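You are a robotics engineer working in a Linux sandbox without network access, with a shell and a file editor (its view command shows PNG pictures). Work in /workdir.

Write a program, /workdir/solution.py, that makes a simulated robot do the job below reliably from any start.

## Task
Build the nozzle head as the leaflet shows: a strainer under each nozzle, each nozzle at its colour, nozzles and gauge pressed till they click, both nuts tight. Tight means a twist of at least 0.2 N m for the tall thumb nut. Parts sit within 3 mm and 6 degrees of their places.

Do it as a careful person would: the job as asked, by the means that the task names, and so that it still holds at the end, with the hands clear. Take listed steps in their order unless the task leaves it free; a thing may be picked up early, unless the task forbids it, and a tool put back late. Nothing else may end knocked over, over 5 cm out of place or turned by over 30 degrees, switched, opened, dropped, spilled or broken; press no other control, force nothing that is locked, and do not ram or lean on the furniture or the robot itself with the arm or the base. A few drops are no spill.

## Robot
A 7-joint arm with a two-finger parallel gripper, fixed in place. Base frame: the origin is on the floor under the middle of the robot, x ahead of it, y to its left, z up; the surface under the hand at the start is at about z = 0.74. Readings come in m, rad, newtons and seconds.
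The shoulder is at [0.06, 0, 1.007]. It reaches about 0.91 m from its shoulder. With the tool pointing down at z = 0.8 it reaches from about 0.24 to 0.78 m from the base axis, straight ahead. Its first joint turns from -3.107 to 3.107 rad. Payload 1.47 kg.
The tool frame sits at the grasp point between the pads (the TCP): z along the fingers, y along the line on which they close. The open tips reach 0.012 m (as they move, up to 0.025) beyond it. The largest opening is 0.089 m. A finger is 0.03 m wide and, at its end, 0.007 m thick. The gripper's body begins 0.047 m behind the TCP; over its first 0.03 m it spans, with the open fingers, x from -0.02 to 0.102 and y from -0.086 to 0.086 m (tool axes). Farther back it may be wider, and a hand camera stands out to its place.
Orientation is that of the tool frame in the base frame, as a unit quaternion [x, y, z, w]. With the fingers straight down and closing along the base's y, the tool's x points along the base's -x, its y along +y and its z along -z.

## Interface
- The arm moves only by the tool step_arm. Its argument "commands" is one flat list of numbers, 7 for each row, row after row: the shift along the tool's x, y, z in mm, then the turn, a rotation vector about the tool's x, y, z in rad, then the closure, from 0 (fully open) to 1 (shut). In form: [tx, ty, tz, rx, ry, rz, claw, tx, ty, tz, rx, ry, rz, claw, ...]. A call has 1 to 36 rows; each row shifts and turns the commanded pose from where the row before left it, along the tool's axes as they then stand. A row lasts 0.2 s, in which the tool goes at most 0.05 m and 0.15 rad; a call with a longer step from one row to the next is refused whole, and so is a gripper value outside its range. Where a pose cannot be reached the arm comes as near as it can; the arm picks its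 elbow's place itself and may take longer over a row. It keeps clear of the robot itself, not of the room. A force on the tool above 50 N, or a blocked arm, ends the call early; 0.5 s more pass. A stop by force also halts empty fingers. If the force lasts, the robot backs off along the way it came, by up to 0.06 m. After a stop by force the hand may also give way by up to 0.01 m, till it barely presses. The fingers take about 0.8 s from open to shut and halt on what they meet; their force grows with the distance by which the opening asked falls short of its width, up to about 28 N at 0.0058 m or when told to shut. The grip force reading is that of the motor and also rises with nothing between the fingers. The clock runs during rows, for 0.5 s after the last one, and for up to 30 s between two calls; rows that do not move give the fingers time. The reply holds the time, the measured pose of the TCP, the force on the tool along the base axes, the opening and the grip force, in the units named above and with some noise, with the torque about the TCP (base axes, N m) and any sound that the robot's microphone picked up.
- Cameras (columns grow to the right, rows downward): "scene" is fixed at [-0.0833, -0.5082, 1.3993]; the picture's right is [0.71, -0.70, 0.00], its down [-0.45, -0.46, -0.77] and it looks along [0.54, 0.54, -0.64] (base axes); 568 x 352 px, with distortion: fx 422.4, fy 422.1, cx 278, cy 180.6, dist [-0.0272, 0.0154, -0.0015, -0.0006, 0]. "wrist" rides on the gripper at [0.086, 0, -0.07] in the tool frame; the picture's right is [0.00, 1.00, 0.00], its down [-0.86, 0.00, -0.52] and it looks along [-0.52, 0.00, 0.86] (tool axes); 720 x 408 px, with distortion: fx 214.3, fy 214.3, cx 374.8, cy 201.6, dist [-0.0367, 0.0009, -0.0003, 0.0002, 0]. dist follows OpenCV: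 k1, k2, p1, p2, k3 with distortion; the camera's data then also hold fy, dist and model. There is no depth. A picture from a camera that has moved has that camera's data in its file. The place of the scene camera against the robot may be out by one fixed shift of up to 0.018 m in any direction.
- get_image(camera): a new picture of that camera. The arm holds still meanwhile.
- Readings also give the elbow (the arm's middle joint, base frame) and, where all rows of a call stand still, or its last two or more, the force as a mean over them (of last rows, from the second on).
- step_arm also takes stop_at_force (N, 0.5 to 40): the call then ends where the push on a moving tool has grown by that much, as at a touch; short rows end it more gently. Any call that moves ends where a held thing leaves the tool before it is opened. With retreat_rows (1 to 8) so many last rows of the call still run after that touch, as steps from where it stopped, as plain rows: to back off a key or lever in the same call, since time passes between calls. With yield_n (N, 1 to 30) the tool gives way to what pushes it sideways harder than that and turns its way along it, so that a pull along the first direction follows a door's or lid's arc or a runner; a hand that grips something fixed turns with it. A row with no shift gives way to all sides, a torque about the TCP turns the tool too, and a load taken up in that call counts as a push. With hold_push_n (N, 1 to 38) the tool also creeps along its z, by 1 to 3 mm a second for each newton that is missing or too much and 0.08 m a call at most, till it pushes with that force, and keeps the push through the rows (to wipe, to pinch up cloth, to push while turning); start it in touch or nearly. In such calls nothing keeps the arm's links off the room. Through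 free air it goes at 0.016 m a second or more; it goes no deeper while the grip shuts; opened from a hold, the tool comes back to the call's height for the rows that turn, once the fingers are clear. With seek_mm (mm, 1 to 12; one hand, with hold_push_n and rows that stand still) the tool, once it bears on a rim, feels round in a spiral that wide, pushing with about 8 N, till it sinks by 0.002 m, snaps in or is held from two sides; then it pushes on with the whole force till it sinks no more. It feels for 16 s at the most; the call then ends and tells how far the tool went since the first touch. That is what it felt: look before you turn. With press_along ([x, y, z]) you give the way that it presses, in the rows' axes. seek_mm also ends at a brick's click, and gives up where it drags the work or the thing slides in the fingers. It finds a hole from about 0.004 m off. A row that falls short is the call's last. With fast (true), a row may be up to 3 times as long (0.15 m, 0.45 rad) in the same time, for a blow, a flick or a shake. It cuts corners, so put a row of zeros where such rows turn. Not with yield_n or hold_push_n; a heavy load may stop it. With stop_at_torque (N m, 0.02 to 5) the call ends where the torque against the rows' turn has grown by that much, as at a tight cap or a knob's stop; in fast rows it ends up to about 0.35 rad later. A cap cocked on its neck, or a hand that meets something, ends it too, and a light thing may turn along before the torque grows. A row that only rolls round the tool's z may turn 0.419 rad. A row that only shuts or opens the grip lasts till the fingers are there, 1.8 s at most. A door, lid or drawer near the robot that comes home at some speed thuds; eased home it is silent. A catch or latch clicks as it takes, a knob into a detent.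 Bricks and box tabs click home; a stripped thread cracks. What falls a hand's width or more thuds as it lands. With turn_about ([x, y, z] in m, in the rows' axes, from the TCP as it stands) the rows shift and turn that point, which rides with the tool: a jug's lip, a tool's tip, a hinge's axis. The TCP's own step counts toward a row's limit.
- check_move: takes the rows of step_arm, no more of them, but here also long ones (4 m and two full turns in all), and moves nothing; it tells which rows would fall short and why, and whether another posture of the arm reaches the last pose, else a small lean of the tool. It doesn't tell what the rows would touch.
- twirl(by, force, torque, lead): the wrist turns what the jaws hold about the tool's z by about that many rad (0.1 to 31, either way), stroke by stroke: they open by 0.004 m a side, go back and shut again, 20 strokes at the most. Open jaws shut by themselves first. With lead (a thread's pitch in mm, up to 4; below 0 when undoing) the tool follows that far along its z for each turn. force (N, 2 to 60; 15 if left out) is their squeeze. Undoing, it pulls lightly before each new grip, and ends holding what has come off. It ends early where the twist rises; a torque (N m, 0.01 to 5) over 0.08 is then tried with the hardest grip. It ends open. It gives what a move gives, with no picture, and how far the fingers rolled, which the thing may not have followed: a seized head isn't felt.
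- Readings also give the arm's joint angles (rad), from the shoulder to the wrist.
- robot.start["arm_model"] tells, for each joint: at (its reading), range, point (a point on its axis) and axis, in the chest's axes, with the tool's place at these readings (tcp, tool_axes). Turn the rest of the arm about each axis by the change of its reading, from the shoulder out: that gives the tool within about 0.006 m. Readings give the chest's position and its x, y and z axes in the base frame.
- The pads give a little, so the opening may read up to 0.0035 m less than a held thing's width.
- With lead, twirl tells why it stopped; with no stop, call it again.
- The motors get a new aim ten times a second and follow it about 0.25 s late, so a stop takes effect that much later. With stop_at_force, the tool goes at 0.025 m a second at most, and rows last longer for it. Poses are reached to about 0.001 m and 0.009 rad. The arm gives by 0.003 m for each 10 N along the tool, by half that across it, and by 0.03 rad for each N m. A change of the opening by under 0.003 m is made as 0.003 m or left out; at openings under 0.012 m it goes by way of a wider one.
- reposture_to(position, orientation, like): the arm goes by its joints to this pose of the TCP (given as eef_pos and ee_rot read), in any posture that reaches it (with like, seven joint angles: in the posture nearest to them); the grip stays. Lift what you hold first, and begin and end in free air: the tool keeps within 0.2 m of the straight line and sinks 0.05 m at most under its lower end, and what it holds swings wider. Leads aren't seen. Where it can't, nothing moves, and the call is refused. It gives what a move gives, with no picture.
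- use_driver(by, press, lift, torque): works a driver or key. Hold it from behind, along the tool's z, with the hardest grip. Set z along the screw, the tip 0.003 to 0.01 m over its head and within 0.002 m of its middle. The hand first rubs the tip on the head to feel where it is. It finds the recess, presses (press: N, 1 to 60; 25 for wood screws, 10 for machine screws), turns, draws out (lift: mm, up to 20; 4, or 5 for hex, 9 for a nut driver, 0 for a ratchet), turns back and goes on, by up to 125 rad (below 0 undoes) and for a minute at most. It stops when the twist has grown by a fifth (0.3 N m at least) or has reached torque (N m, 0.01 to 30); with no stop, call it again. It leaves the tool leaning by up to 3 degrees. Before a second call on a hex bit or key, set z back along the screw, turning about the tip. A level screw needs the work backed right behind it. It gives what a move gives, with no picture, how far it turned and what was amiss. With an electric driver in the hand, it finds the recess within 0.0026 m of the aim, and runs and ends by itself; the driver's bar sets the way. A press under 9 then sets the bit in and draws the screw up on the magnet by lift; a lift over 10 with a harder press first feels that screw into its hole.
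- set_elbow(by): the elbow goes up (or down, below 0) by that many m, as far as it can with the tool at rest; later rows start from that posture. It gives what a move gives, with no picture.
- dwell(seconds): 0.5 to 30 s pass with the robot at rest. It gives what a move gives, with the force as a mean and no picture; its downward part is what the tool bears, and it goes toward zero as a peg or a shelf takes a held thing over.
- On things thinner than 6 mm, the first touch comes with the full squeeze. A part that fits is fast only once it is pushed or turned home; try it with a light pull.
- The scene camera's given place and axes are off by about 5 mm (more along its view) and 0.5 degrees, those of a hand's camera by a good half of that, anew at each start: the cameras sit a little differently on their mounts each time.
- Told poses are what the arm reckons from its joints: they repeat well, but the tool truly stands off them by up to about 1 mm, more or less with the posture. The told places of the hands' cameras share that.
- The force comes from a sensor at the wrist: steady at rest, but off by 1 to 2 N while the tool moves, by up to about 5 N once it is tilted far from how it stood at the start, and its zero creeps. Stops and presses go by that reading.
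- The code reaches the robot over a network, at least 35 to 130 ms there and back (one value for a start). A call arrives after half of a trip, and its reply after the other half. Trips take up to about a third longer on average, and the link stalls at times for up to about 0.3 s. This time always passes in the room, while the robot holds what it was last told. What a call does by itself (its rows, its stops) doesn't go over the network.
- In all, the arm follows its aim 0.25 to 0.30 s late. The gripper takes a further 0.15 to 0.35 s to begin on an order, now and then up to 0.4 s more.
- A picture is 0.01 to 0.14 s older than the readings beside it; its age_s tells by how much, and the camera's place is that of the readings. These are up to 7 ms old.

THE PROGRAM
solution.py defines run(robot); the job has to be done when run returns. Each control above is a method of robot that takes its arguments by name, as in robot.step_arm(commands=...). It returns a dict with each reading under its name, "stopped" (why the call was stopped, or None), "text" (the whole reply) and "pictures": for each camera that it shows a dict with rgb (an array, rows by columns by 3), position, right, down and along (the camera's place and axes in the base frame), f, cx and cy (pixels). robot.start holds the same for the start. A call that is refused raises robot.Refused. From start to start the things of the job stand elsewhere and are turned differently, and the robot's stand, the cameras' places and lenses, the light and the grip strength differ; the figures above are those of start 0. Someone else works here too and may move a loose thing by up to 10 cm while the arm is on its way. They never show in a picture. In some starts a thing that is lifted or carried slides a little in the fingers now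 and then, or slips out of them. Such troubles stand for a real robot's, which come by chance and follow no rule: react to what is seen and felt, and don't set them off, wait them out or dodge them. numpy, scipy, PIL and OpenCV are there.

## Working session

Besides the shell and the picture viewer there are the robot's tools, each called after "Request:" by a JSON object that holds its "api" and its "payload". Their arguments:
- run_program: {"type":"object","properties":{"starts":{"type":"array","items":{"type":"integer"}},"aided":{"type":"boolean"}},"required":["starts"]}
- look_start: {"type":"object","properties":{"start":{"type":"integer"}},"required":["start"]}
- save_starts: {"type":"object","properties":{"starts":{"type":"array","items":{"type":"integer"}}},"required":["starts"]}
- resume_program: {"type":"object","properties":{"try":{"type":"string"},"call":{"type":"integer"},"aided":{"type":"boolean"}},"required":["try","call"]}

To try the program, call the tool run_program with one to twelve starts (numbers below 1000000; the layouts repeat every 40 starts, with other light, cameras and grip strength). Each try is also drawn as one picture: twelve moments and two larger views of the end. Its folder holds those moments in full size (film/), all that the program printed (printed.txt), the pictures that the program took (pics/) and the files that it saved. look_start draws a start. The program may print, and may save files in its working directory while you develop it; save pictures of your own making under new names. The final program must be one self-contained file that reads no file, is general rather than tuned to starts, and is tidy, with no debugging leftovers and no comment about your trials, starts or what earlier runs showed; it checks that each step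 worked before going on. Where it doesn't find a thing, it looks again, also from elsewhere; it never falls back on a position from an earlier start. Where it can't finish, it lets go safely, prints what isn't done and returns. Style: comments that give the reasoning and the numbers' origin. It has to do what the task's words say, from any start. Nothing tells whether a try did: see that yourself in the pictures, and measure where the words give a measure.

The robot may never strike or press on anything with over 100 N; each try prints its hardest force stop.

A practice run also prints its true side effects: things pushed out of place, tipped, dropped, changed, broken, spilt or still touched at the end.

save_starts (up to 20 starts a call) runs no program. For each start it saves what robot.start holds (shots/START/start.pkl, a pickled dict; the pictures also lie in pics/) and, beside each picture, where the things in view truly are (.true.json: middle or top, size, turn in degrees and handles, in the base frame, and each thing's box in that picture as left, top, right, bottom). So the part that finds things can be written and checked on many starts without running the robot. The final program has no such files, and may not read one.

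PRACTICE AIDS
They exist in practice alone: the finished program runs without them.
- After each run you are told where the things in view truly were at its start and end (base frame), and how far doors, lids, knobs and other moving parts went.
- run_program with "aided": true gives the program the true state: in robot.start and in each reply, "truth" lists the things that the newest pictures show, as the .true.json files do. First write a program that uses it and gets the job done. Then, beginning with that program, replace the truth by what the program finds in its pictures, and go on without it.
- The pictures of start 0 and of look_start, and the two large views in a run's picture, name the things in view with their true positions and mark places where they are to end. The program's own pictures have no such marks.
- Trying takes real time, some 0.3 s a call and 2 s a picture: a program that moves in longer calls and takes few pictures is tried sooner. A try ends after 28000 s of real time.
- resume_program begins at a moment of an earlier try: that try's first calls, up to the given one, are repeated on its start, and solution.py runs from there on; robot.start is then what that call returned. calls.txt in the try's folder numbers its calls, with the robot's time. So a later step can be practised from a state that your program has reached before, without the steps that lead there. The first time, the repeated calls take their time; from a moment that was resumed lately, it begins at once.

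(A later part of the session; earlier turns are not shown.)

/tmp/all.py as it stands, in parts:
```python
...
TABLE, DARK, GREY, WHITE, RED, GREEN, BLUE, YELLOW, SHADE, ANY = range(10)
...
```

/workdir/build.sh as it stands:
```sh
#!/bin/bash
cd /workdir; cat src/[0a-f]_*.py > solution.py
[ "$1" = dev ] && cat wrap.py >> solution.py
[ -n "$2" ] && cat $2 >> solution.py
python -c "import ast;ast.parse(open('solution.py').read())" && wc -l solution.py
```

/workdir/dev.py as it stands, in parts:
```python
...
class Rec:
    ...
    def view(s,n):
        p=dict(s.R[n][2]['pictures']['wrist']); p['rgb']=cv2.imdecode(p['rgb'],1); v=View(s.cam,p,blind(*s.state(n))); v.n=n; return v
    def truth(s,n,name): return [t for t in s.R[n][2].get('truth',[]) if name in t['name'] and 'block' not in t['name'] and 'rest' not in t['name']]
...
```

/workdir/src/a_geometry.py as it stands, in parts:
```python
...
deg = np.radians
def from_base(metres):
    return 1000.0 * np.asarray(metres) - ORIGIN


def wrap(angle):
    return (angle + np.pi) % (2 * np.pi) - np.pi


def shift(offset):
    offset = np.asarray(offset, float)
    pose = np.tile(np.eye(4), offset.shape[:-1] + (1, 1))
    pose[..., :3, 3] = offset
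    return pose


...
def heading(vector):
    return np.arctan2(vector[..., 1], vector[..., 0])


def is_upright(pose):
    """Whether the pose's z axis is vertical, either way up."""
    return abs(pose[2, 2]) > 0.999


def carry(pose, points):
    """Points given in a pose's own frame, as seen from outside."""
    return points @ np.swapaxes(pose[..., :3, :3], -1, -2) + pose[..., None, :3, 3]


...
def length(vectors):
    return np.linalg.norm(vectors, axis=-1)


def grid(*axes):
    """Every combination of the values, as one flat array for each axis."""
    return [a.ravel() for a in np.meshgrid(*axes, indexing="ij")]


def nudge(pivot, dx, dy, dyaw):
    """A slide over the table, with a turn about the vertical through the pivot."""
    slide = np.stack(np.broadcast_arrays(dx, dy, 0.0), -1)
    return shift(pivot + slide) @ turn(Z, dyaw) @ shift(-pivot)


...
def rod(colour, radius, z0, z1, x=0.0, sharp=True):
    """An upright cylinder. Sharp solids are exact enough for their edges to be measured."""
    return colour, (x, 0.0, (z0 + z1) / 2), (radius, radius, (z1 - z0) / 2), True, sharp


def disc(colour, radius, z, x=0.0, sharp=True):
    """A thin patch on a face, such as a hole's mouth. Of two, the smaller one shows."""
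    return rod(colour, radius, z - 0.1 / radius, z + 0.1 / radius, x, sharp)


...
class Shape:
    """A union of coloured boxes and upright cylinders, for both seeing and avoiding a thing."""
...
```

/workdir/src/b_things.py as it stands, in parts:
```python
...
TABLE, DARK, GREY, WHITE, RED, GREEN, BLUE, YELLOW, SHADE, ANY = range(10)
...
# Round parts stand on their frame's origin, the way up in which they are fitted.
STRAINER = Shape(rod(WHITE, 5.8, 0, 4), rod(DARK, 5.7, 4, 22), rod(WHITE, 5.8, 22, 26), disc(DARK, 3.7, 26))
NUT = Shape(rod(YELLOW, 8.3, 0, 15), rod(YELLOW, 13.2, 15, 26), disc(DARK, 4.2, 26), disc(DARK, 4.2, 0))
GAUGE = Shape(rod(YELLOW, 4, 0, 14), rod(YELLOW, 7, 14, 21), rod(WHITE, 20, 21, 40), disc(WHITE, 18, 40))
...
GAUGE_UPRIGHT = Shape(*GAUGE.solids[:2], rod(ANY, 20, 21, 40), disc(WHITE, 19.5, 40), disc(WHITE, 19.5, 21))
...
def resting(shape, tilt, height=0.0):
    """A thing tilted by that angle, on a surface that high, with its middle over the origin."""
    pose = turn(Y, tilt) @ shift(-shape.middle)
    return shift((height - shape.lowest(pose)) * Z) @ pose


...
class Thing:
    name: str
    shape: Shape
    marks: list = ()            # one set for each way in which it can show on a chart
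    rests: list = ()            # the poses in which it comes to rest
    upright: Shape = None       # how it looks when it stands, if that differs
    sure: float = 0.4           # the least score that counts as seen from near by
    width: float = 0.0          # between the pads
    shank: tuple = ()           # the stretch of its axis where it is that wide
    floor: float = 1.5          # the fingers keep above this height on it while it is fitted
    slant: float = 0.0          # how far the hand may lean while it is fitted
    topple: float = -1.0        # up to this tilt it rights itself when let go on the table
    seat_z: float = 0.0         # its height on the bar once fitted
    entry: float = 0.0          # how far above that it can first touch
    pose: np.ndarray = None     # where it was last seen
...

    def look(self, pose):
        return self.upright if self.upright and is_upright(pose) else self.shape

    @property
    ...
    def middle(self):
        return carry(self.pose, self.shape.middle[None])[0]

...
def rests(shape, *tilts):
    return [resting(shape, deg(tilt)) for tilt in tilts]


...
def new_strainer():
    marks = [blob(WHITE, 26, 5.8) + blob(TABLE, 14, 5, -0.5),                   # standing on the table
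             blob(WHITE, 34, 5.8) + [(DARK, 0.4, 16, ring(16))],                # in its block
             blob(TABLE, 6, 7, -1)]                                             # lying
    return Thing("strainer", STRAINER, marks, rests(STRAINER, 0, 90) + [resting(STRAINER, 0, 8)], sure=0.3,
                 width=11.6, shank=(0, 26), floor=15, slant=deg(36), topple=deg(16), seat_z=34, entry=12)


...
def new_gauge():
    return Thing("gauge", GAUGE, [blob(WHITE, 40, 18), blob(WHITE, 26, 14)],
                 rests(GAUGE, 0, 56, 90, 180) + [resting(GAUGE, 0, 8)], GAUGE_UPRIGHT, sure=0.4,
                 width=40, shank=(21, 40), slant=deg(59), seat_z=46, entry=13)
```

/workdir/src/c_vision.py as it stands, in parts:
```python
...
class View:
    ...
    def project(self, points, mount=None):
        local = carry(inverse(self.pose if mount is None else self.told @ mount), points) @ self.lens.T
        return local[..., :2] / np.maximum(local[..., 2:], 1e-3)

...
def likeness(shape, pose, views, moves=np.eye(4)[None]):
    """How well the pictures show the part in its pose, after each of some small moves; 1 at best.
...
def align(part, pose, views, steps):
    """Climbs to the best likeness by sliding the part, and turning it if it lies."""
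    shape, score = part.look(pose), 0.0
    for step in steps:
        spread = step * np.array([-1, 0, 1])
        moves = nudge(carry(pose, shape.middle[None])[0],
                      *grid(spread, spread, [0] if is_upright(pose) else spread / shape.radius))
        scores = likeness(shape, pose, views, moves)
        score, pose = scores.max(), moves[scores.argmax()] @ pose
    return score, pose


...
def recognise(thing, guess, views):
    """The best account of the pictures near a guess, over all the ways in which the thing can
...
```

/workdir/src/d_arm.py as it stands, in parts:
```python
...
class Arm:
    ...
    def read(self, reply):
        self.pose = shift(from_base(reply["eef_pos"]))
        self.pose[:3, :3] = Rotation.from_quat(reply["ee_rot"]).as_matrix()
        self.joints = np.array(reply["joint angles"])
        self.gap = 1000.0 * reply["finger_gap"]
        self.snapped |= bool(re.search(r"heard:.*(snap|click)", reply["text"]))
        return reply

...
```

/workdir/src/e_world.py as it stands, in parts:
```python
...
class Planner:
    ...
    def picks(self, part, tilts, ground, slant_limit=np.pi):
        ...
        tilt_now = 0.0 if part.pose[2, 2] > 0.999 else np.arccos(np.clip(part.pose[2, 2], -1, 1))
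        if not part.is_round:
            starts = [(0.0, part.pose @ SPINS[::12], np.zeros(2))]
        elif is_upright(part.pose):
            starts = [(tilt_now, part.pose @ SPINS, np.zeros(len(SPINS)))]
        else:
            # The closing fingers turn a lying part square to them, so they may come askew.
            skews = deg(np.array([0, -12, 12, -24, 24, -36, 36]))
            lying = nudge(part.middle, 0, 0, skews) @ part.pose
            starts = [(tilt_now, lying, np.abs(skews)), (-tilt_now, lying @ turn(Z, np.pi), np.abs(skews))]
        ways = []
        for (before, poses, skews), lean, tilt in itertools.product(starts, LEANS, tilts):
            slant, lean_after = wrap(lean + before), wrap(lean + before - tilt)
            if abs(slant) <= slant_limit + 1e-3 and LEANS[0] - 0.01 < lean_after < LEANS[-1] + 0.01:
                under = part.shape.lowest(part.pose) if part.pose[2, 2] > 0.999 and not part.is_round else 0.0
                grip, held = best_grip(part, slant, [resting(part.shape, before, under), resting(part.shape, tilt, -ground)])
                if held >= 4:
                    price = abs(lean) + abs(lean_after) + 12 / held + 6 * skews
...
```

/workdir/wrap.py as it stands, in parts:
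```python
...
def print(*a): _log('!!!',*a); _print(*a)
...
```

View /workdir/v/a.png

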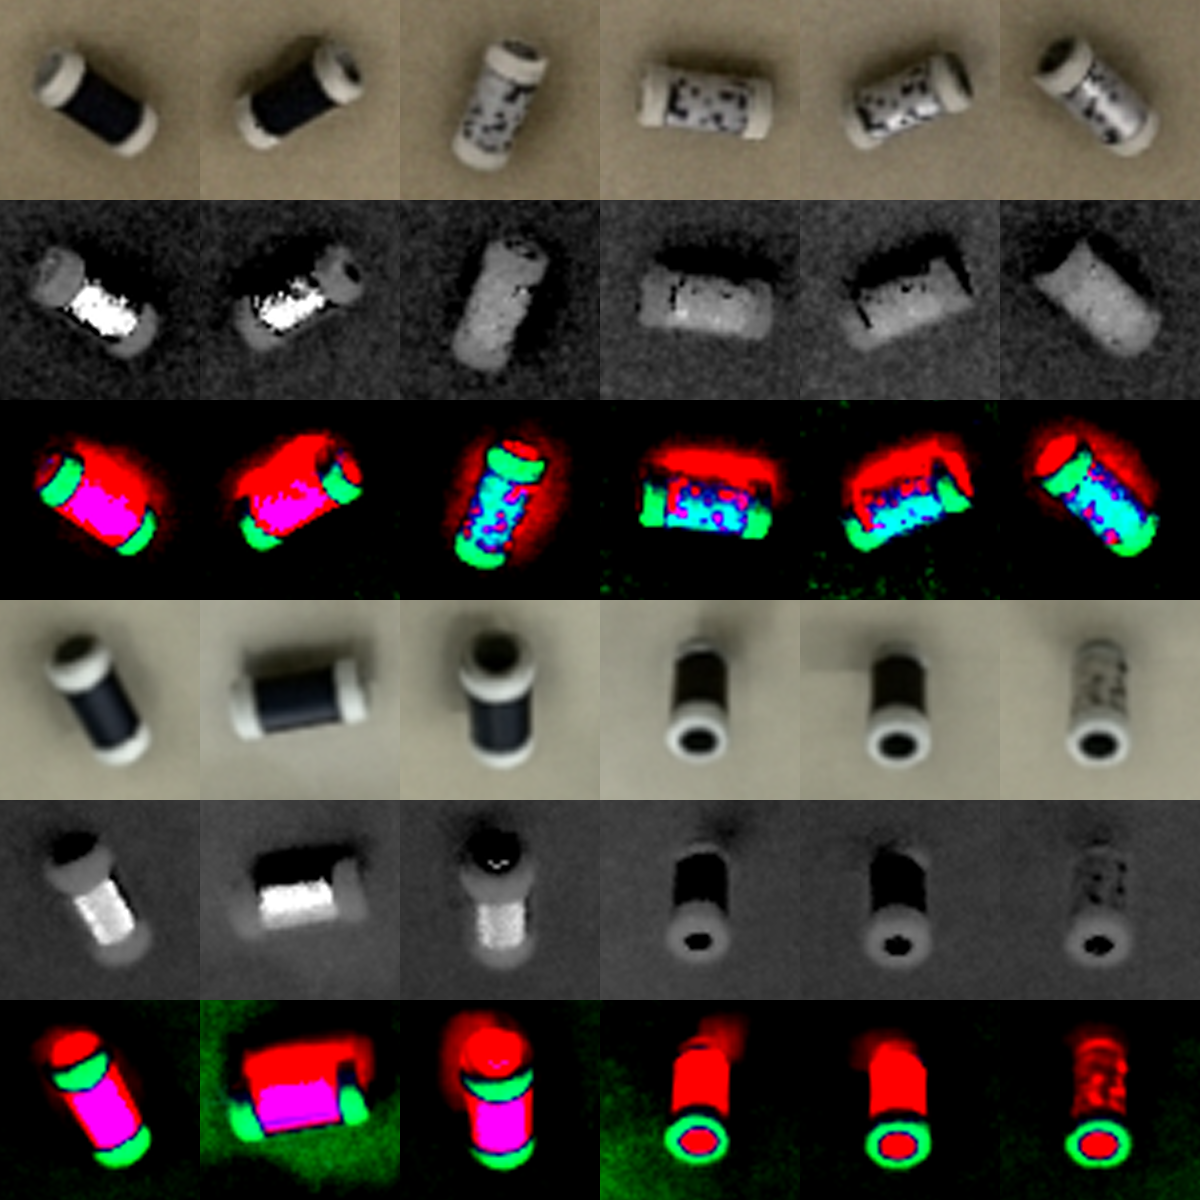

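```bash
cd /workdir && cat > ed.py <<'E'
def sub(f,a,b,n=1):
    f='/workdir/'+f; s=open(f).read(); assert s.count(a)>=1,(f,a); assert n==0 or s.count(a)==1,('many',f,a); open(f,'w').write(s.replace(a,b))
A,B,C,D,E,F=('src/a_geometry.py','src/b_things.py','src/c_vision.py','src/d_arm.py','src/e_world.py','src/f_job.py')
E
python - <<'E'
from ed import *
sub(B,'''STRAINER = Shape(rod(WHITE, 5.8, 0, 4), rod(DARK, 5.7, 4, 22), rod(WHITE, 5.8, 22, 26), disc(DARK, 3.7, 26))
''','''STRAINER = Shape(rod(WHITE, 5.8, 0, 4.5), rod(DARK, 5.6, 4.5, 21.5), rod(WHITE, 5.8, 21.5, 26),
                 disc(DARK, 3.7, 0), disc(DARK, 3.7, 26))
# A bright mesh shows as white where it faces the lamps.
STRAINER_BRIGHT = Shape(rod(WHITE, 5.8, 0, 26), *STRAINER.solids[3:])
''')
sub(B,'''    upright: Shape = None       # how it looks when it stands, if that differs
''','''    standing: tuple = ()        # how it can look when it stands, if not just like its shape
    lying: tuple = ()           # and when it lies
    reversible: bool = False    # whether its two ends are alike
''')
sub(B,'''    def look(self, pose):
        return self.upright if self.upright and is_upright(pose) else self.shape
''','''    def looks(self, pose):
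        return (self.standing if is_upright(pose) else self.lying) or (self.shape,)
''')
sub(B,'''rests(STRAINER, 0, 90) + [resting(STRAINER, 0, 8)], sure=0.3,
''','''rests(STRAINER, 0, 90) + [resting(STRAINER, 0, 8)],
                 lying=(STRAINER, STRAINER_BRIGHT), reversible=True, sure=0.3,
''')
sub(B,'GAUGE_UPRIGHT, sure=0.4','standing=(GAUGE_UPRIGHT,), sure=0.4')
sub(C,'''    shape, score = part.look(pose), 0.0
    for step in steps:
        spread = step * np.array([-1, 0, 1])
        moves = nudge(carry(pose, shape.middle[None])[0],
                      *grid(spread, spread, [0] if is_upright(pose) else spread / shape.radius))
        scores = likeness(shape, pose, views, moves)
''','''    shape, score = part.shape, 0.0
    for step in steps:
        spread = step * np.array([-1, 0, 1])
        moves = nudge(carry(pose, shape.middle[None])[0],
                      *grid(spread, spread, [0] if is_upright(pose) else spread / shape.radius))
        scores = np.max([likeness(look, pose, views, moves) for look in part.looks(pose)], 0)
''')
sub(E,'''            lying = nudge(part.middle, 0, 0, skews) @ part.pose
''','''            if part.reversible:
                skews = np.r_[skews, skews + np.pi]
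            lying, skews = nudge(part.middle, 0, 0, skews) @ part.pose, wrap(2 * skews) / 2
''')
E
cat > t28.py <<'E'
from dev import *
s=new_strainer()
for run,sets in (('020_start11',[(67,70),(99,102),(116,118),(155,157),(207,209),(50,52),(82,84)]),('018_start0',[(109,111),(50,52),(147,149),(90,92)])):
    r=Rec(run)
    for ns in sets:
        V=[r.view(min(r.pics,key=lambda k:abs(k-n))) for n in ns]; v=V[-1]
        t=min(r.truth(v.n,'strainer'),key=lambda t:length(v.project(from_base(t['centre'])[None])[0]-[375,190])); c=from_base(t['centre'])
        sc,p=recognise(s,shift(c*(X+Y)+[3,-2,0]),V); print(run,ns,'%.2f'%sc,carry(p,s.shape.middle[None])[0]-c,t['tilt'],round(p[2,2]),np.degrees(wrap(2*(heading(p[:3,1])-deg(t['yaw'])))/2).round())
E
python t28.py
```

```text
020_start11 (67, 70) 0.53 [ 1.   -0.25 -0.2 ] 90 0 -1.0
020_start11 (99, 102) 0.42 [ 1.  -0.5 -0.2] 90 0 -0.0
020_start11 (116, 118) 0.43 [ 0.75 -1.5  -0.2 ] 90 0 1.0
020_start11 (155, 157) 0.46 [ 0.75 -1.   -0.2 ] 90 0 1.0
020_start11 (207, 209) 0.45 [ 0.75 -1.5  -0.2 ] 90 0 1.0
020_start11 (50, 52) 0.50 [ 0.25 -1.    0.03] 0 1 53.0
020_start11 (82, 84) 0.39 [ 0.75 -0.5   0.03] 0 1 -23.0
018_start0 (109, 111) 0.54 [-0.25  0.   -0.2 ] 90 0 -0.0
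018_start0 (50, 52) 0.51 [-0.25  0.5   0.03] 0 1 87.0
018_start0 (147, 149) 0.40 [-0.25  0.    0.03] 0 1 23.0
018_start0 (90, 92) 0.33 [-0.75  0.    0.03] 0 1 -24.0
```

```bash
cd /workdir && python - <<'E'
from ed import *
sub(B,'''# A bright mesh shows as white where it faces the lamps.
STRAINER_BRIGHT = Shape(rod(WHITE, 5.8, 0, 26), *STRAINER.solids[3:])
''','''# A bright mesh shows as white where it faces the lamps; against something dark, only the top shows.
STRAINER_BRIGHT = Shape(rod(WHITE, 5.8, 0, 26), *STRAINER.solids[3:])
STRAINER_TOP = Shape(rod(ANY, 5.6, 0, 21.5), STRAINER.solids[2], STRAINER.solids[4])
''')
sub(B,'''                 lying=(STRAINER, STRAINER_BRIGHT), reversible''','''                 standing=(STRAINER, STRAINER_TOP), lying=(STRAINER, STRAINER_BRIGHT), reversible''')
E
python t28.py; cat t17.py; time python t17.py 2>&1 | cut -c1-220 | grep -i -A1 strain
```

```text
020_start11 (67, 70) 0.53 [ 1.   -0.25 -0.2 ] 90 0 -1.0
020_start11 (99, 102) 0.42 [ 1.  -0.5 -0.2] 90 0 -0.0
020_start11 (116, 118) 0.43 [ 0.75 -1.5  -0.2 ] 90 0 1.0
020_start11 (155, 157) 0.46 [ 0.75 -1.   -0.2 ] 90 0 1.0
020_start11 (207, 209) 0.45 [ 0.75 -1.5  -0.2 ] 90 0 1.0
020_start11 (50, 52) 0.59 [ 0.25 -1.    0.03] 0 1 53.0
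020_start11 (82, 84) 0.57 [ 0.75 -0.75  0.03] 0 1 -23.0
018_start0 (109, 111) 0.54 [-0.25  0.   -0.2 ] 90 0 -0.0
018_start0 (50, 52) 0.55 [-0.25  0.25  0.03] 0 1 87.0
018_start0 (147, 149) 0.60 [-0.25  0.    0.03] 0 1 23.0
018_start0 (90, 92) 0.54 [-0.75  0.    0.03] 0 1 -24.0
from dev import *
import sys
for s in map(int,sys.argv[1:]):
    cam,V=load(s); w=World(); T=T0[s]; t0=time.time()
    s1=[v for v in V if v.tag=='s1']; ch=Chart(s1); w.map_table(ch)
    def rep(th,f):
        key={'bar':'manifold bar'}.get(th.name,th.name); c=[from_base(t['centre']) for t in T if key in t['name'] and 'block' not in t['name'] and 'rest' not in t['name']]
        print(s,th.name,[(round(float(sc),2),int(min(length((carry(p,th.shape.middle[None])[0]-k)[:2]) for k in c))) for sc,p in f[:7]],f'{time.time()-t0:.0f}s')
    for th in (w.leaflet,w.bar):
        f=w.sightings(th,ch); rep(th,f); th.pose=f[0][1]
    sheet = np.stack(grid(np.linspace(-212, 212, 15), [0], np.linspace(0, 299, 11)), 1)
    for v in V: v.hide(carry(w.leaflet.pose,sheet))
    near=[v for v in V if v.tag=='bar']
    sc,w.bar.pose=refine(BAR,w.bar.pose,near,True,(8,6,4,3,2,1.5,1.5)); print(round(sc,2),read_labels(w.bar,near+s1))
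    ch=Chart(V); w.map_table(ch)
    for kind in ([w.plate], *([n] for n in w.nozzles), w.nuts, [w.gauge], w.strainers):
        f=w.sightings(kind[0],ch,len(kind)); rep(kind[0],f)
        for p,(sc,pose) in zip(kind,f): p.pose=pose
real	0m0.738s
user	0m0.747s
sys	0m0.073s
```

```bash
cd /workdir && time python t17.py 19 20 26 35 2>&1 | cut -c1-220 | grep -E "strain|gauge|nut"
```

```text
19 thumb nut [(0.63, 0), (0.62, 0), (0.35, 183)] 28s
19 gauge [(0.86, 1), (0.53, 447), (0.42, 429), (0.31, 549), (0.31, 508), (0.3, 447), (0.29, 279)] 38s
19 strainer [(0.55, 0), (0.52, 0), (0.49, 0), (0.44, 0), (0.28, 113), (0.23, 408), (0.19, 733)] 87s
20 thumb nut [(0.82, 0), (0.81, 0), (0.34, 153)] 29s
20 gauge [(0.48, 14), (0.46, 457), (0.36, 373), (0.34, 395), (0.31, 381), (0.27, 423), (0.27, 355)] 38s
20 strainer [(0.66, 0), (0.55, 1), (0.52, 1), (0.38, 460), (0.37, 2), (0.32, 467), (0.22, 766)] 63s
26 thumb nut [(0.85, 0), (0.84, 1), (0.38, 124)] 29s
26 gauge [(0.79, 21), (0.57, 481), (0.36, 569), (0.35, 534), (0.32, 526), (0.32, 566), (0.3, 434)] 35s
26 strainer [(0.67, 1), (0.65, 1), (0.64, 1), (0.59, 2), (0.41, 487), (0.32, 742), (0.28, 586)] 54s
35 thumb nut [(0.86, 0), (0.72, 0), (0.34, 140)] 26s
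35 gauge [(0.88, 1), (0.48, 576), (0.47, 445), (0.37, 577), (0.34, 545)] 35s
35 strainer [(0.61, 1), (0.56, 0), (0.47, 1), (0.4, 1), (0.34, 775), (0.33, 144), (0.31, 484)] 73s
real	4m40.625s
user	4m33.091s
sys	0m1.761s
```

```bash
cd /workdir && sed -i 's/reversible=True, sure=0.3,/reversible=True, sure=0.35,/' src/b_things.py && ./build.sh dev
```

```text
1605 solution.py
```

Request:
{"api": "run_program", "payload": {"starts": [1,2,3,4,5,7,20,26,27,33,35,39], "aided": true}}

```text
start 1: the program ran to its end; ended at 1198 s after 452 calls; force stops 0; side effects: none; picture: runs/022_start1/film.png
truly, at the start (base frame, m): manifold bar middle [0.353, 0.4, 0.776], turned 48.0 degrees; thimble strainer middle [0.267, 0.761, 0.753], turned -91.0 degrees; thimble strainer middle [0.166, 0.575, 0.753], turned -31.0 degrees; thimble strainer middle [0.33, 0.626, 0.753], turned -37.0 degrees; thimble strainer middle [0.351, 0.697, 0.753], turned -118.0 degrees; keeper plate middle [0.594, 0.303, 0.756], turned -58.0 degrees; green nozzle middle [0.155, 0.493, 0.751], turned -79.0 degrees; red nozzle middle [0.054, 0.658, 0.751], turned 67.0 degrees; blue nozzle middle [0.238, 0.559, 0.751], turned -105.0 degrees; yellow nozzle middle [0.075, 0.593, 0.761], turned -76.0 degrees; tall thumb nut middle [0.44, 0.219, 0.753], turned 0.0 degrees; tall thumb nut middle [0.465, 0.169, 0.753], turned -135.0 degrees; test gauge middle [0.548, 0.044, 0.76], turned 153.0 degrees
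truly, at the end (base frame, m): manifold bar middle [0.353, 0.397, 0.776], turned 49.0 degrees; keeper plate middle [0.342, 0.384, 0.792], turned -131.0 degrees; green nozzle middle [0.306, 0.344, 0.803], turned 4.0 degrees; red nozzle middle [0.33, 0.371, 0.803], turned 51.0 degrees; blue nozzle middle [0.353, 0.398, 0.803], turned -62.0 degrees; yellow nozzle middle [0.377, 0.425, 0.803], turned -134.0 degrees; tall thumb nut middle [0.279, 0.314, 0.809], turned 87.0 degrees; tall thumb nut middle [0.404, 0.455, 0.809], turned -119.0 degrees; test gauge middle [0.438, 0.494, 0.806], turned 140.0 degrees; keeper plate rest middle [0.594, 0.303, 0.746], turned -58.0 degrees; gauge block middle [0.583, 0.145, 0.751], turned -45.0 degrees; leaflet middle [0.581, 0.554, 0.873], turned -47.0 degrees
The nozzle head is built.
calls 452 sim 1198 real 2290 cpu 104

start 2: the program ran to its end; ended at 984 s after 344 calls; force stops 0; side effects: none; picture: runs/022_start2/film.png
truly, at the start (base frame, m): manifold bar middle [0.429, 0.136, 0.776], turned 24.0 degrees; thimble strainer middle [0.579, 0.467, 0.753], turned 165.0 degrees; thimble strainer middle [0.607, 0.362, 0.753], turned 145.0 degrees; thimble strainer middle [0.603, 0.308, 0.753], turned -18.0 degrees; thimble strainer middle [0.531, 0.289, 0.761], turned -83.0 degrees; keeper plate middle [0.575, -0.204, 0.756], turned -84.0 degrees; green nozzle middle [0.394, 0.341, 0.761], turned -82.0 degrees; red nozzle middle [0.498, 0.507, 0.751], turned 142.0 degrees; blue nozzle middle [0.45, 0.269, 0.761], turned -81.0 degrees; yellow nozzle middle [0.42, 0.416, 0.761], turned -121.0 degrees; tall thumb nut middle [0.555, -0.024, 0.753], turned 30.0 degrees; tall thumb nut middle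 [0.399, -0.091, 0.753], turned 13.0 degrees; test gauge middle [0.336, -0.292, 0.76], turned 11.0 degrees; strainer block middle [0.523, 0.352, 0.748], turned -83.0 degrees
truly, at the end (base frame, m): manifold bar middle [0.428, 0.134, 0.776], turned 24.0 degrees; keeper plate middle [0.412, 0.127, 0.792], turned 24.0 degrees; green nozzle middle [0.363, 0.105, 0.803], turned -148.0 degrees; red nozzle middle [0.396, 0.12, 0.803], turned -75.0 degrees; blue nozzle middle [0.429, 0.134, 0.803], turned -42.0 degrees; yellow nozzle middle [0.462, 0.149, 0.803], turned 173.0 degrees; tall thumb nut middle [0.498, 0.165, 0.809], turned -10.0 degrees; tall thumb nut middle [0.327, 0.089, 0.809], turned -42.0 degrees; test gauge middle [0.546, 0.186, 0.806], turned 34.0 degrees; strainer block middle [0.522, 0.351, 0.748], turned -83.0 degrees; leaflet middle [0.779, 0.095, 0.873], turned -104.0 degrees
The nozzle head is built.
calls 344 sim 984 real 2036 cpu 98

start 3: the program ran to its end; ended at 533 s after 332 calls; force stops 0; side effects: none; picture: runs/022_start3/film.png
truly, at the start (base frame, m): manifold bar middle [0.412, 0.129, 0.776], turned 115.0 degrees; thimble strainer middle [0.589, 0.478, 0.753], turned 179.0 degrees; thimble strainer middle [0.629, 0.466, 0.753], turned -175.0 degrees; thimble strainer middle [0.535, 0.399, 0.761], turned -90.0 degrees; thimble strainer middle [0.549, 0.273, 0.753], turned -134.0 degrees; keeper plate middle [0.531, -0.164, 0.756], turned -91.0 degrees; green nozzle middle [0.387, 0.396, 0.751], turned 21.0 degrees; red nozzle middle [0.292, 0.427, 0.751], turned -135.0 degrees; blue nozzle middle [0.451, 0.381, 0.751], turned 59.0 degrees; yellow nozzle middle [0.467, 0.455, 0.751], turned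 98.0 degrees; tall thumb nut middle [0.302, -0.068, 0.753], turned 23.0 degrees; tall thumb nut middle [0.537, -0.019, 0.753], turned -94.0 degrees; test gauge middle [0.315, -0.16, 0.76], turned -76.0 degrees; strainer block middle [0.535, 0.42, 0.748], turned -90.0 degrees; leaflet middle [0.692, 0.136, 0.873], turned -92.0 degrees
truly, at the end (base frame, m): manifold bar middle [0.412, 0.129, 0.776], turned 115.0 degrees; thimble strainer middle [0.396, 0.162, 0.787], turned -155.0 degrees; thimble strainer middle [0.411, 0.13, 0.787], turned -149.0 degrees; keeper plate middle [0.531, -0.164, 0.756], turned -91.0 degrees; green nozzle middle [0.442, 0.065, 0.803], turned 64.0 degrees; red nozzle middle [0.427, 0.097, 0.803], turned 147.0 degrees; blue nozzle middle [0.497, 0.441, 0.751], turned 15.0 degrees; yellow nozzle middle [0.467, 0.457, 0.751], turned 36.0 degrees; tall thumb nut middle [0.302, -0.068, 0.753], turned 23.0 degrees; tall thumb nut middle [0.537, -0.019, 0.753], turned -94.0 degrees; test gauge middle [0.315, -0.16, 0.76], turned -76.0 degrees; strainer block middle [0.535, 0.42, 0.748], turned -90.0 degrees; leaflet middle [0.692, 0.136, 0.873], turned -92.0 degrees
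Trying again: the blue nozzle has slipped.
Trying again: something is in the way to the blue nozzle.
Trying again: something is in the way to the blue nozzle.
Trying again: something is in the way to the blue nozzle.
Trying again: something is in the way to the blue nozzle.
Trying again: something is in the way to the blue nozzle.
Trying again: something is in the way to the blue nozzle.
Trying again: something is in the way to the blue nozzle.
Giving up: too many tries have failed.
Not fitted: blue nozzle, yellow nozzle, keeper plate, thumb nut, thumb nut, gauge.
calls 332 sim 533 real 1117 cpu 108

start 4: the program ran to its end; ended at 1187 s after 449 calls; force stops 0; side effects: none; picture: runs/022_start4/film.png
truly, at the start (base frame, m): manifold bar middle [0.33, 0.329, 0.776], turned -50.0 degrees; thimble strainer middle [0.343, 0.798, 0.753], turned 66.0 degrees; thimble strainer middle [0.378, 0.554, 0.753], turned 19.0 degrees; thimble strainer middle [0.386, 0.503, 0.753], turned -49.0 degrees; keeper plate middle [0.714, 0.258, 0.756], turned -44.0 degrees; green nozzle middle [0.21, 0.535, 0.751], turned 68.0 degrees; red nozzle middle [0.083, 0.57, 0.751], turned 89.0 degrees; blue nozzle middle [0.483, 0.519, 0.751], turned -35.0 degrees; yellow nozzle middle [0.175, 0.585, 0.751], turned -50.0 degrees; tall thumb nut middle [0.528, 0.268, 0.753], turned 55.0 degrees; tall thumb nut middle [0.447, 0.163, 0.753], turned 88.0 degrees; test gauge middle [0.627, 0.088, 0.76], turned 118.0 degrees; gauge block middle [0.654, 0.145, 0.751], turned -45.0 degrees; keeper plate rest middle [0.714, 0.258, 0.746], turned -44.0 degrees
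truly, at the end (base frame, m): manifold bar middle [0.326, 0.324, 0.776], turned -50.0 degrees; keeper plate middle [0.315, 0.337, 0.792], turned 130.0 degrees; green nozzle middle [0.281, 0.378, 0.803], turned 141.0 degrees; red nozzle middle [0.304, 0.35, 0.803], turned 154.0 degrees; blue nozzle middle [0.327, 0.323, 0.803], turned 135.0 degrees; yellow nozzle middle [0.35, 0.295, 0.803], turned 130.0 degrees; tall thumb nut middle [0.376, 0.265, 0.809], turned -150.0 degrees; tall thumb nut middle [0.255, 0.408, 0.809], turned 111.0 degrees; test gauge middle [0.409, 0.225, 0.806], turned 158.0 degrees; gauge block middle [0.654, 0.145, 0.751], turned -45.0 degrees; keeper plate rest middle [0.714, 0.258, 0.746], turned -44.0 degrees
The nozzle head is built.
calls 449 sim 1187 real 2318 cpu 117

start 5: the program ran to its end; ended at 829 s after 443 calls; force stops 0; side effects: none; picture: runs/022_start5/film.png
truly, at the start (base frame, m): manifold bar middle [0.438, 0.165, 0.776], turned -174.0 degrees; thimble strainer middle [0.596, 0.531, 0.753], turned 178.0 degrees; thimble strainer middle [0.371, 0.404, 0.753], turned -77.0 degrees; thimble strainer middle [0.624, 0.383, 0.753], turned -2.0 degrees; thimble strainer middle [0.382, 0.245, 0.753], turned -41.0 degrees; keeper plate middle [0.536, -0.195, 0.756], turned -113.0 degrees; green nozzle middle [0.455, 0.295, 0.751], turned 119.0 degrees; red nozzle middle [0.383, 0.588, 0.751], turned 27.0 degrees; blue nozzle middle [0.377, 0.334, 0.751], turned 75.0 degrees; yellow nozzle middle [0.293, 0.477, 0.751], turned -76.0 degrees; tall thumb nut middle [0.32, 0.027, 0.753], turned -142.0 degrees; tall thumb nut middle [0.41, -0.109, 0.753], turned -88.0 degrees; test gauge middle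 [0.422, -0.041, 0.76], turned 159.0 degrees
truly, at the end (base frame, m): manifold bar middle [0.438, 0.165, 0.776], turned -174.0 degrees; keeper plate middle [0.456, 0.166, 0.792], turned -174.0 degrees; green nozzle middle [0.509, 0.172, 0.803], turned -103.0 degrees; red nozzle middle [0.473, 0.168, 0.803], turned 102.0 degrees; blue nozzle middle [0.437, 0.164, 0.803], turned -4.0 degrees; yellow nozzle middle [0.402, 0.161, 0.803], turned 40.0 degrees; tall thumb nut middle [0.32, 0.027, 0.753], turned -142.0 degrees; tall thumb nut middle [0.549, 0.176, 0.809], turned -85.0 degrees; test gauge middle [0.422, -0.041, 0.76], turned 159.0 degrees; strainer block middle [0.535, 0.42, 0.748], turned -90.0 degrees
Trying again: the arm refused a move (it found no way there; nothing moved).
Trying again: the nut binds above its seat.
Giving up: the thumb nut is nowhere to be seen.
Not fitted: thumb nut, thumb nut, gauge.
calls 442 sim 829 real 1617 cpu 109

start 7: the program ran to its end; ended at 296 s after 190 calls; force stops 0; side effects: none; picture: runs/022_start7/film.png
truly, at the start (base frame, m): manifold bar middle [0.463, 0.138, 0.776], turned -137.0 degrees; thimble strainer middle [0.708, 0.498, 0.753], turned -176.0 degrees; thimble strainer middle [0.519, 0.304, 0.753], turned -171.0 degrees; thimble strainer middle [0.49, 0.3, 0.753], turned -19.0 degrees; keeper plate middle [0.691, -0.147, 0.756], turned -62.0 degrees; green nozzle middle [0.454, 0.37, 0.751], turned 68.0 degrees; red nozzle middle [0.408, 0.532, 0.751], turned -98.0 degrees; blue nozzle middle [0.372, 0.307, 0.761], turned -100.0 degrees; yellow nozzle middle [0.432, 0.469, 0.751], turned -115.0 degrees; tall thumb nut middle [0.556, -0.059, 0.753], turned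 126.0 degrees; tall thumb nut middle [0.494, -0.145, 0.753], turned 124.0 degrees; test gauge middle [0.369, -0.288, 0.76], turned 108.0 degrees
truly, at the end (base frame, m): manifold bar middle [0.463, 0.138, 0.776], turned -137.0 degrees; thimble strainer middle [0.462, 0.137, 0.787], turned 46.0 degrees; thimble strainer middle [0.488, 0.162, 0.787], turned 157.0 degrees; thimble strainer middle [0.515, 0.186, 0.787], turned -35.0 degrees; keeper plate middle [0.691, -0.147, 0.756], turned -62.0 degrees; green nozzle middle [0.454, 0.37, 0.751], turned 68.0 degrees; red nozzle middle [0.408, 0.532, 0.751], turned -98.0 degrees; blue nozzle middle [0.372, 0.307, 0.761], turned -100.0 degrees; yellow nozzle middle [0.432, 0.469, 0.751], turned -115.0 degrees; tall thumb nut middle [0.556, -0.059, 0.753], turned 126.0 degrees; tall thumb nut middle [0.494, -0.145, 0.753], turned 124.0 degrees; test gauge middle [0.369, -0.288, 0.76], turned 108.0 degrees; gauge block middle [0.465, -0.21, 0.751], turned -90.0 degrees; keeper plate rest middle [0.691, -0.147, 0.746], turned -62.0 degrees; leaflet middle [0.754, 0.2, 0.873], turned -88.0 degrees
Trying again: the strainer cannot be reached.
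Trying again: the strainer cannot be reached.
Trying again: the strainer cannot be reached.
Trying again: the strainer cannot be reached.
Trying again: the strainer cannot be reached.
Trying again: the strainer cannot be reached.
Trying again: the strainer cannot be reached.
Trying again: the strainer cannot be reached.
Giving up: too many tries have failed.
Not fitted: strainer, red nozzle, green nozzle, blue nozzle, yellow nozzle, keeper plate, thumb nut, thumb nut, gauge.
calls 190 sim 296 real 780 cpu 82

start 20: the program ran to its end; ended at 301 s after 173 calls; force stops 0; side effects: none; picture: runs/022_start20/film.png
truly, at the start (base frame, m): manifold bar middle [0.388, 0.422, 0.776], turned -56.0 degrees; thimble strainer middle [0.15, 0.763, 0.753], turned -87.0 degrees; thimble strainer middle [0.391, 0.67, 0.753], turned -155.0 degrees; thimble strainer middle [0.339, 0.643, 0.753], turned 17.0 degrees; thimble strainer middle [0.232, 0.595, 0.761], turned -45.0 degrees; keeper plate middle [0.591, 0.226, 0.756], turned -46.0 degrees; green nozzle middle [0.118, 0.425, 0.751], turned 171.0 degrees; red nozzle middle [0.11, 0.617, 0.751], turned -12.0 degrees; blue nozzle middle [0.22, 0.389, 0.751], turned -150.0 degrees; yellow nozzle middle [0.009, 0.488, 0.751], turned 63.0 degrees; tall thumb nut middle [0.321, 0.195, 0.753], turned 99.0 degrees; tall thumb nut middle [0.408, 0.104, 0.753], turned 148.0 degrees; test gauge middle [0.513, -0.019, 0.76], turned 10.0 degrees; gauge block middle [0.513, 0.047, 0.751], turned -56.0 degrees; keeper plate rest middle [0.591, 0.226, 0.746], turned -46.0 degrees; leaflet middle [0.576, 0.499, 0.873], turned -46.0 degrees
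truly, at the end (base frame, m): manifold bar middle [0.388, 0.421, 0.776], turned -56.0 degrees; thimble strainer middle [0.368, 0.451, 0.787], turned 145.0 degrees; thimble strainer middle [0.348, 0.48, 0.787], turned -8.0 degrees; thimble strainer middle [0.388, 0.42, 0.787], turned -85.0 degrees; keeper plate middle [0.591, 0.226, 0.756], turned -46.0 degrees; green nozzle middle [0.118, 0.425, 0.751], turned 171.0 degrees; red nozzle middle [0.11, 0.617, 0.751], turned -12.0 degrees; blue nozzle middle [0.22, 0.389, 0.751], turned -150.0 degrees; yellow nozzle middle [0.009, 0.488, 0.751], turned 63.0 degrees; tall thumb nut middle [0.321, 0.195, 0.753], turned 99.0 degrees; tall thumb nut middle [0.408, 0.104, 0.753], turned 148.0 degrees; test gauge middle [0.513, -0.019, 0.76], turned 10.0 degrees; gauge block middle [0.513, 0.047, 0.751], turned -56.0 degrees; keeper plate rest middle [0.591, 0.226, 0.746], turned -46.0 degrees; leaflet middle [0.574, 0.499, 0.873], turned -47.0 degrees
Trying again: the strainer cannot be reached.
Trying again: the strainer cannot be reached.
Trying again: the strainer cannot be reached.
Trying again: the strainer cannot be reached.
Trying again: the strainer cannot be reached.
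Trying again: the strainer cannot be reached.
Trying again: the strainer cannot be reached.
Trying again: the strainer cannot be reached.
Giving up: too many tries have failed.
Not fitted: strainer, red nozzle, green nozzle, blue nozzle, yellow nozzle, keeper plate, thumb nut, thumb nut, gauge.
calls 173 sim 300 real 815 cpu 90

start 26: the program ran to its end; ended at 1193 s after 504 calls; force stops 0; side effects: none; picture: runs/022_start26/film.png
truly, at the start (base frame, m): manifold bar middle [0.408, 0.159, 0.776], turned 28.0 degrees; thimble strainer middle [0.43, 0.563, 0.753], turned 17.0 degrees; thimble strainer middle [0.387, 0.389, 0.753], turned 153.0 degrees; thimble strainer middle [0.374, 0.431, 0.753], turned 156.0 degrees; thimble strainer middle [0.546, 0.415, 0.753], turned 161.0 degrees; keeper plate middle [0.469, -0.089, 0.756], turned -68.0 degrees; green nozzle middle [0.255, 0.322, 0.751], turned -146.0 degrees; red nozzle middle [0.422, 0.62, 0.751], turned -55.0 degrees; blue nozzle middle [0.344, 0.309, 0.751], turned 105.0 degrees; yellow nozzle middle [0.298, 0.48, 0.751], turned -17.0 degrees; tall thumb nut middle [0.373, 0.012, 0.753], turned 173.0 degrees; tall thumb nut middle [0.266, -0.075, 0.753], turned -103.0 degrees; test gauge middle [0.275, -0.196, 0.754], turned 161.0 degrees; leaflet middle [0.681, 0.177, 0.873], turned -92.0 degrees; strainer block middle [0.485, 0.47, 0.748], turned -90.0 degrees
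truly, at the end (base frame, m): manifold bar middle [0.408, 0.158, 0.776], turned 28.0 degrees; keeper plate middle [0.393, 0.151, 0.792], turned 28.0 degrees; green nozzle middle [0.345, 0.125, 0.803], turned -99.0 degrees; red nozzle middle [0.377, 0.142, 0.803], turned 34.0 degrees; blue nozzle middle [0.409, 0.159, 0.803], turned -76.0 degrees; yellow nozzle middle [0.441, 0.176, 0.803], turned 152.0 degrees; tall thumb nut middle [0.476, 0.194, 0.809], turned 169.0 degrees; tall thumb nut middle [0.31, 0.107, 0.809], turned 13.0 degrees; test gauge middle [0.378, 0.309, 0.76], turned 60.0 degrees; strainer block middle [0.485, 0.47, 0.748], turned -90.0 degrees; leaflet middle [0.681, 0.177, 0.873], turned -92.0 degrees; keeper plate rest middle [0.469, -0.089, 0.746], turned -68.0 degrees
Trying again: a move was cut short.
Trying again: the gauge does not click.
Trying again: the gauge is no longer where it was.
Trying again: the gauge is no longer where it was.
Trying again: the gauge is no longer where it was.
Trying again: the gauge is no longer where it was.
Trying again: the gauge is no longer where it was.
Trying again: the gauge is no longer where it was.
Giving up: too many tries have failed.
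Not fitted: gauge.
calls 504 sim 1193 real 2265 cpu 142

start 27: the program ran to its end; ended at 1159 s after 470 calls; force stops 1, the hardest at 50 N; side effects: none; picture: runs/022_start27/film.png
truly, at the start (base frame, m): manifold bar middle [0.445, 0.43, 0.776], turned -62.0 degrees; thimble strainer middle [0.208, 0.77, 0.753], turned -155.0 degrees; thimble strainer middle [0.314, 0.737, 0.753], turned 54.0 degrees; thimble strainer middle [0.364, 0.598, 0.753], turned -163.0 degrees; thimble strainer middle [0.206, 0.516, 0.753], turned 35.0 degrees; keeper plate middle [0.694, 0.213, 0.756], turned -34.0 degrees; green nozzle middle [0.147, 0.483, 0.751], turned 161.0 degrees; red nozzle middle [0.194, 0.613, 0.751], turned 41.0 degrees; blue nozzle middle [0.231, 0.365, 0.751], turned -37.0 degrees; yellow nozzle middle [0.126, 0.415, 0.751], turned -25.0 degrees; tall thumb nut middle [0.397, 0.31, 0.753], turned -56.0 degrees; tall thumb nut middle [0.643, 0.153, 0.753], turned -77.0 degrees; test gauge middle [0.443, 0.196, 0.76], turned -155.0 degrees; strainer block middle [0.258, 0.64, 0.748], turned -45.0 degrees
truly, at the end (base frame, m): manifold bar middle [0.442, 0.428, 0.776], turned -63.0 degrees; keeper plate middle [0.434, 0.444, 0.792], turned 117.0 degrees; green nozzle middle [0.41, 0.492, 0.803], turned -62.0 degrees; red nozzle middle [0.427, 0.46, 0.803], turned -73.0 degrees; blue nozzle middle [0.443, 0.427, 0.803], turned 42.0 degrees; yellow nozzle middle [0.459, 0.395, 0.803], turned 68.0 degrees; tall thumb nut middle [0.393, 0.527, 0.809], turned 41.0 degrees; tall thumb nut middle [0.477, 0.359, 0.809], turned -70.0 degrees; test gauge middle [0.443, 0.196, 0.76], turned -155.0 degrees; gauge block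 middle [0.466, 0.131, 0.751], turned -64.0 degrees; keeper plate rest middle [0.694, 0.213, 0.746], turned -34.0 degrees
Trying again: the fingers missed the red nozzle.
Trying again: the gauge is no longer where it was.
Trying again: the gauge is no longer where it was.
Trying again: the gauge is no longer where it was.
Trying again: the gauge is no longer where it was.
Trying again: the gauge is no longer where it was.
Trying again: the gauge is no longer where it was.
Trying again: the gauge is no longer where it was.
Trying again: the gauge is no longer where it was.
Giving up: too many tries have failed.
Not fitted: gauge.
calls 470 sim 1159 real 2223 cpu 118

start 33: the program ran to its end; ended at 398 s after 257 calls; force stops 0; side effects: none; picture: runs/022_start33/film.png
truly, at the start (base frame, m): manifold bar middle [0.445, 0.079, 0.776], turned 178.0 degrees; thimble strainer middle [0.38, 0.395, 0.753], turned -161.0 degrees; thimble strainer middle [0.724, 0.385, 0.753], turned 170.0 degrees; thimble strainer middle [0.664, 0.338, 0.753], turned 142.0 degrees; thimble strainer middle [0.488, 0.151, 0.753], turned 136.0 degrees; keeper plate middle [0.597, -0.093, 0.756], turned -98.0 degrees; green nozzle middle [0.552, 0.176, 0.751], turned 24.0 degrees; red nozzle middle [0.428, 0.512, 0.751], turned 41.0 degrees; blue nozzle middle [0.397, 0.183, 0.751], turned -14.0 degrees; yellow nozzle middle [0.328, 0.266, 0.751], turned -60.0 degrees; tall thumb nut middle [0.422, 0.002, 0.753], turned 2.0 degrees; tall thumb nut middle [0.345, -0.068, 0.753], turned 73.0 degrees; test gauge middle [0.326, -0.159, 0.76], turned -78.0 degrees; gauge block middle [0.415, -0.26, 0.751], turned -90.0 degrees; keeper plate rest middle [0.597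, -0.093, 0.746], turned -98.0 degrees
truly, at the end (base frame, m): manifold bar middle [0.445, 0.079, 0.776], turned 178.0 degrees; thimble strainer middle [0.38, 0.395, 0.753], turned -161.0 degrees; thimble strainer middle [0.444, 0.079, 0.787], turned 17.0 degrees; thimble strainer middle [0.479, 0.078, 0.787], turned 155.0 degrees; thimble strainer middle [0.516, 0.077, 0.787], turned 119.0 degrees; keeper plate middle [0.597, -0.093, 0.756], turned -98.0 degrees; green nozzle middle [0.552, 0.176, 0.751], turned 24.0 degrees; red nozzle middle [0.428, 0.512, 0.751], turned 41.0 degrees; blue nozzle middle [0.397, 0.183, 0.751], turned -14.0 degrees; yellow nozzle middle [0.328, 0.266, 0.751], turned -60.0 degrees; tall thumb nut middle [0.422, 0.002, 0.753], turned 2.0 degrees; tall thumb nut middle [0.345, -0.068, 0.753], turned 73.0 degrees; test gauge middle [0.326, -0.159, 0.76], turned -78.0 degrees; keeper plate rest middle [0.597, -0.093, 0.746], turned -98.0 degrees; gauge block middle [0.415, -0.26, 0.751], turned -90.0 degrees; leaflet middle [0.776, 0.084, 0.873], turned -82.0 degrees
Trying again: the strainer has slipped.
Giving up: the strainer is nowhere to be seen.
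Not fitted: strainer, red nozzle, green nozzle, blue nozzle, yellow nozzle, keeper plate, thumb nut, thumb nut, gauge.
calls 257 sim 398 real 945 cpu 115

start 35: the program ran to its end; ended at 1231 s after 537 calls; force stops 0; side effects: none; picture: runs/022_start35/film.png
truly, at the start (base frame, m): manifold bar middle [0.372, 0.043, 0.776], turned 178.0 degrees; thimble strainer middle [0.355, 0.603, 0.753], turned -28.0 degrees; thimble strainer middle [0.649, 0.423, 0.753], turned -116.0 degrees; thimble strainer middle [0.558, 0.44, 0.753], turned 112.0 degrees; thimble strainer middle [0.405, 0.341, 0.753], turned -137.0 degrees; keeper plate middle [0.477, -0.197, 0.756], turned -86.0 degrees; green nozzle middle [0.431, 0.277, 0.751], turned -67.0 degrees; red nozzle middle [0.365, 0.451, 0.751], turned -76.0 degrees; blue nozzle middle [0.286, 0.175, 0.751], turned -162.0 degrees; yellow nozzle middle [0.302, 0.333, 0.751], turned 134.0 degrees; tall thumb nut middle [0.333, -0.044, 0.753], turned -51.0 degrees; tall thumb nut middle [0.405, -0.044, 0.753], turned -112.0 degrees; test gauge middle [0.265, -0.168, 0.76], turned -42.0 degrees; leaflet middle [0.647, 0.148, 0.873], turned -92.0 degrees; keeper plate rest middle [0.477, -0.197, 0.746], turned -86.0 degrees; gauge block middle [0.365, -0.21, 0.751], turned -90.0 degrees
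truly, at the end (base frame, m): manifold bar middle [0.368, 0.044, 0.776], turned 178.0 degrees; keeper plate middle [0.385, 0.044, 0.792], turned 178.0 degrees; green nozzle middle [0.439, 0.042, 0.803], turned 132.0 degrees; red nozzle middle [0.403, 0.043, 0.803], turned 153.0 degrees; blue nozzle middle [0.367, 0.044, 0.803], turned 158.0 degrees; yellow nozzle middle [0.331, 0.046, 0.803], turned 37.0 degrees; tall thumb nut middle [0.479, 0.04, 0.809], turned 6.0 degrees; tall thumb nut middle [0.291, 0.047, 0.809], turned -17.0 degrees; test gauge middle [0.239, 0.049, 0.807], turned -33.0 degrees; keeper plate rest middle [0.478, -0.197, 0.746], turned -86.0 degrees; gauge block middle [0.365, -0.21, 0.751], turned -90.0 degrees; leaflet middle [0.644, 0.147, 0.873], turned -93.0 degrees
Trying again: the thumb nut has slipped.
Trying again: the gauge does not click.
Trying again: no clear way leads there.
Trying again: the gauge is no longer where it was.
Trying again: no clear way leads there.
Trying again: no clear way leads there.
Trying again: no clear way leads there.
Trying again: no clear way leads there.
Trying again: no clear way leads there.
Giving up: too many tries have failed.
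Not fitted: gauge.
calls 537 sim 1231 real 2310 cpu 133

start 39: the program ran to its end; ended at 1120 s after 464 calls; force stops 3, the hardest at 50 N; side effects: none; picture: runs/022_start39/film.png
truly, at the start (base frame, m): manifold bar middle [0.441, 0.033, 0.776], turned -104.0 degrees; thimble strainer middle [0.471, 0.469, 0.753], turned -3.0 degrees; thimble strainer middle [0.402, 0.381, 0.753], turned 171.0 degrees; thimble strainer middle [0.548, 0.28, 0.753], turned 82.0 degrees; thimble strainer middle [0.419, 0.313, 0.753], turned 151.0 degrees; keeper plate middle [0.542, -0.273, 0.756], turned -100.0 degrees; green nozzle middle [0.365, 0.298, 0.761], turned -84.0 degrees; red nozzle middle [0.294, 0.433, 0.751], turned -9.0 degrees; blue nozzle middle [0.306, 0.26, 0.751], turned -73.0 degrees; yellow nozzle middle [0.246, 0.317, 0.751], turned -31.0 degrees; tall thumb nut middle [0.316, 0.028, 0.753], turned 102.0 degrees; tall thumb nut middle [0.385, -0.175, 0.753], turned 5.0 degrees; test gauge middle [0.34, -0.349, 0.754], turned 41.0 degrees; leaflet middle [0.708, 0.032, 0.873], turned -90.0 degrees; keeper plate rest middle [0.542, -0.273, 0.746], turned -100.0 degrees
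truly, at the end (base frame, m): manifold bar middle [0.442, 0.033, 0.776], turned -104.0 degrees; keeper plate middle [0.446, 0.049, 0.792], turned -104.0 degrees; green nozzle middle [0.46, 0.102, 0.803], turned -77.0 degrees; red nozzle middle [0.451, 0.067, 0.803], turned 113.0 degrees; blue nozzle middle [0.442, 0.032, 0.803], turned 14.0 degrees; yellow nozzle middle [0.433, -0.003, 0.803], turned 58.0 degrees; tall thumb nut middle [0.469, 0.14, 0.809], turned -169.0 degrees; tall thumb nut middle [0.423, -0.042, 0.809], turned 155.0 degrees; test gauge middle [0.417, -0.072, 0.802], turned 39.0 degrees; keeper plate rest middle [0.542, -0.273, 0.746], turned -100.0 degrees; gauge block middle [0.387, -0.341, 0.751], turned -69.0 degrees; leaflet middle [0.708, 0.032, 0.873], turned -90.0 degrees
Trying again: the red nozzle has slipped.
Trying again: the yellow nozzle has slipped.
Trying again: the gauge does not click.
Trying again: a move was cut short.
Trying again: a move was cut short.
Trying again: a move was cut short.
Trying again: a move was cut short.
Trying again: a move was cut short.
Trying again: a move was cut short.
Trying again: the gauge cannot be reached.
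Giving up: too many tries have failed.
Not fitted: gauge.
calls 464 sim 1120 real 2134 cpu 121
```

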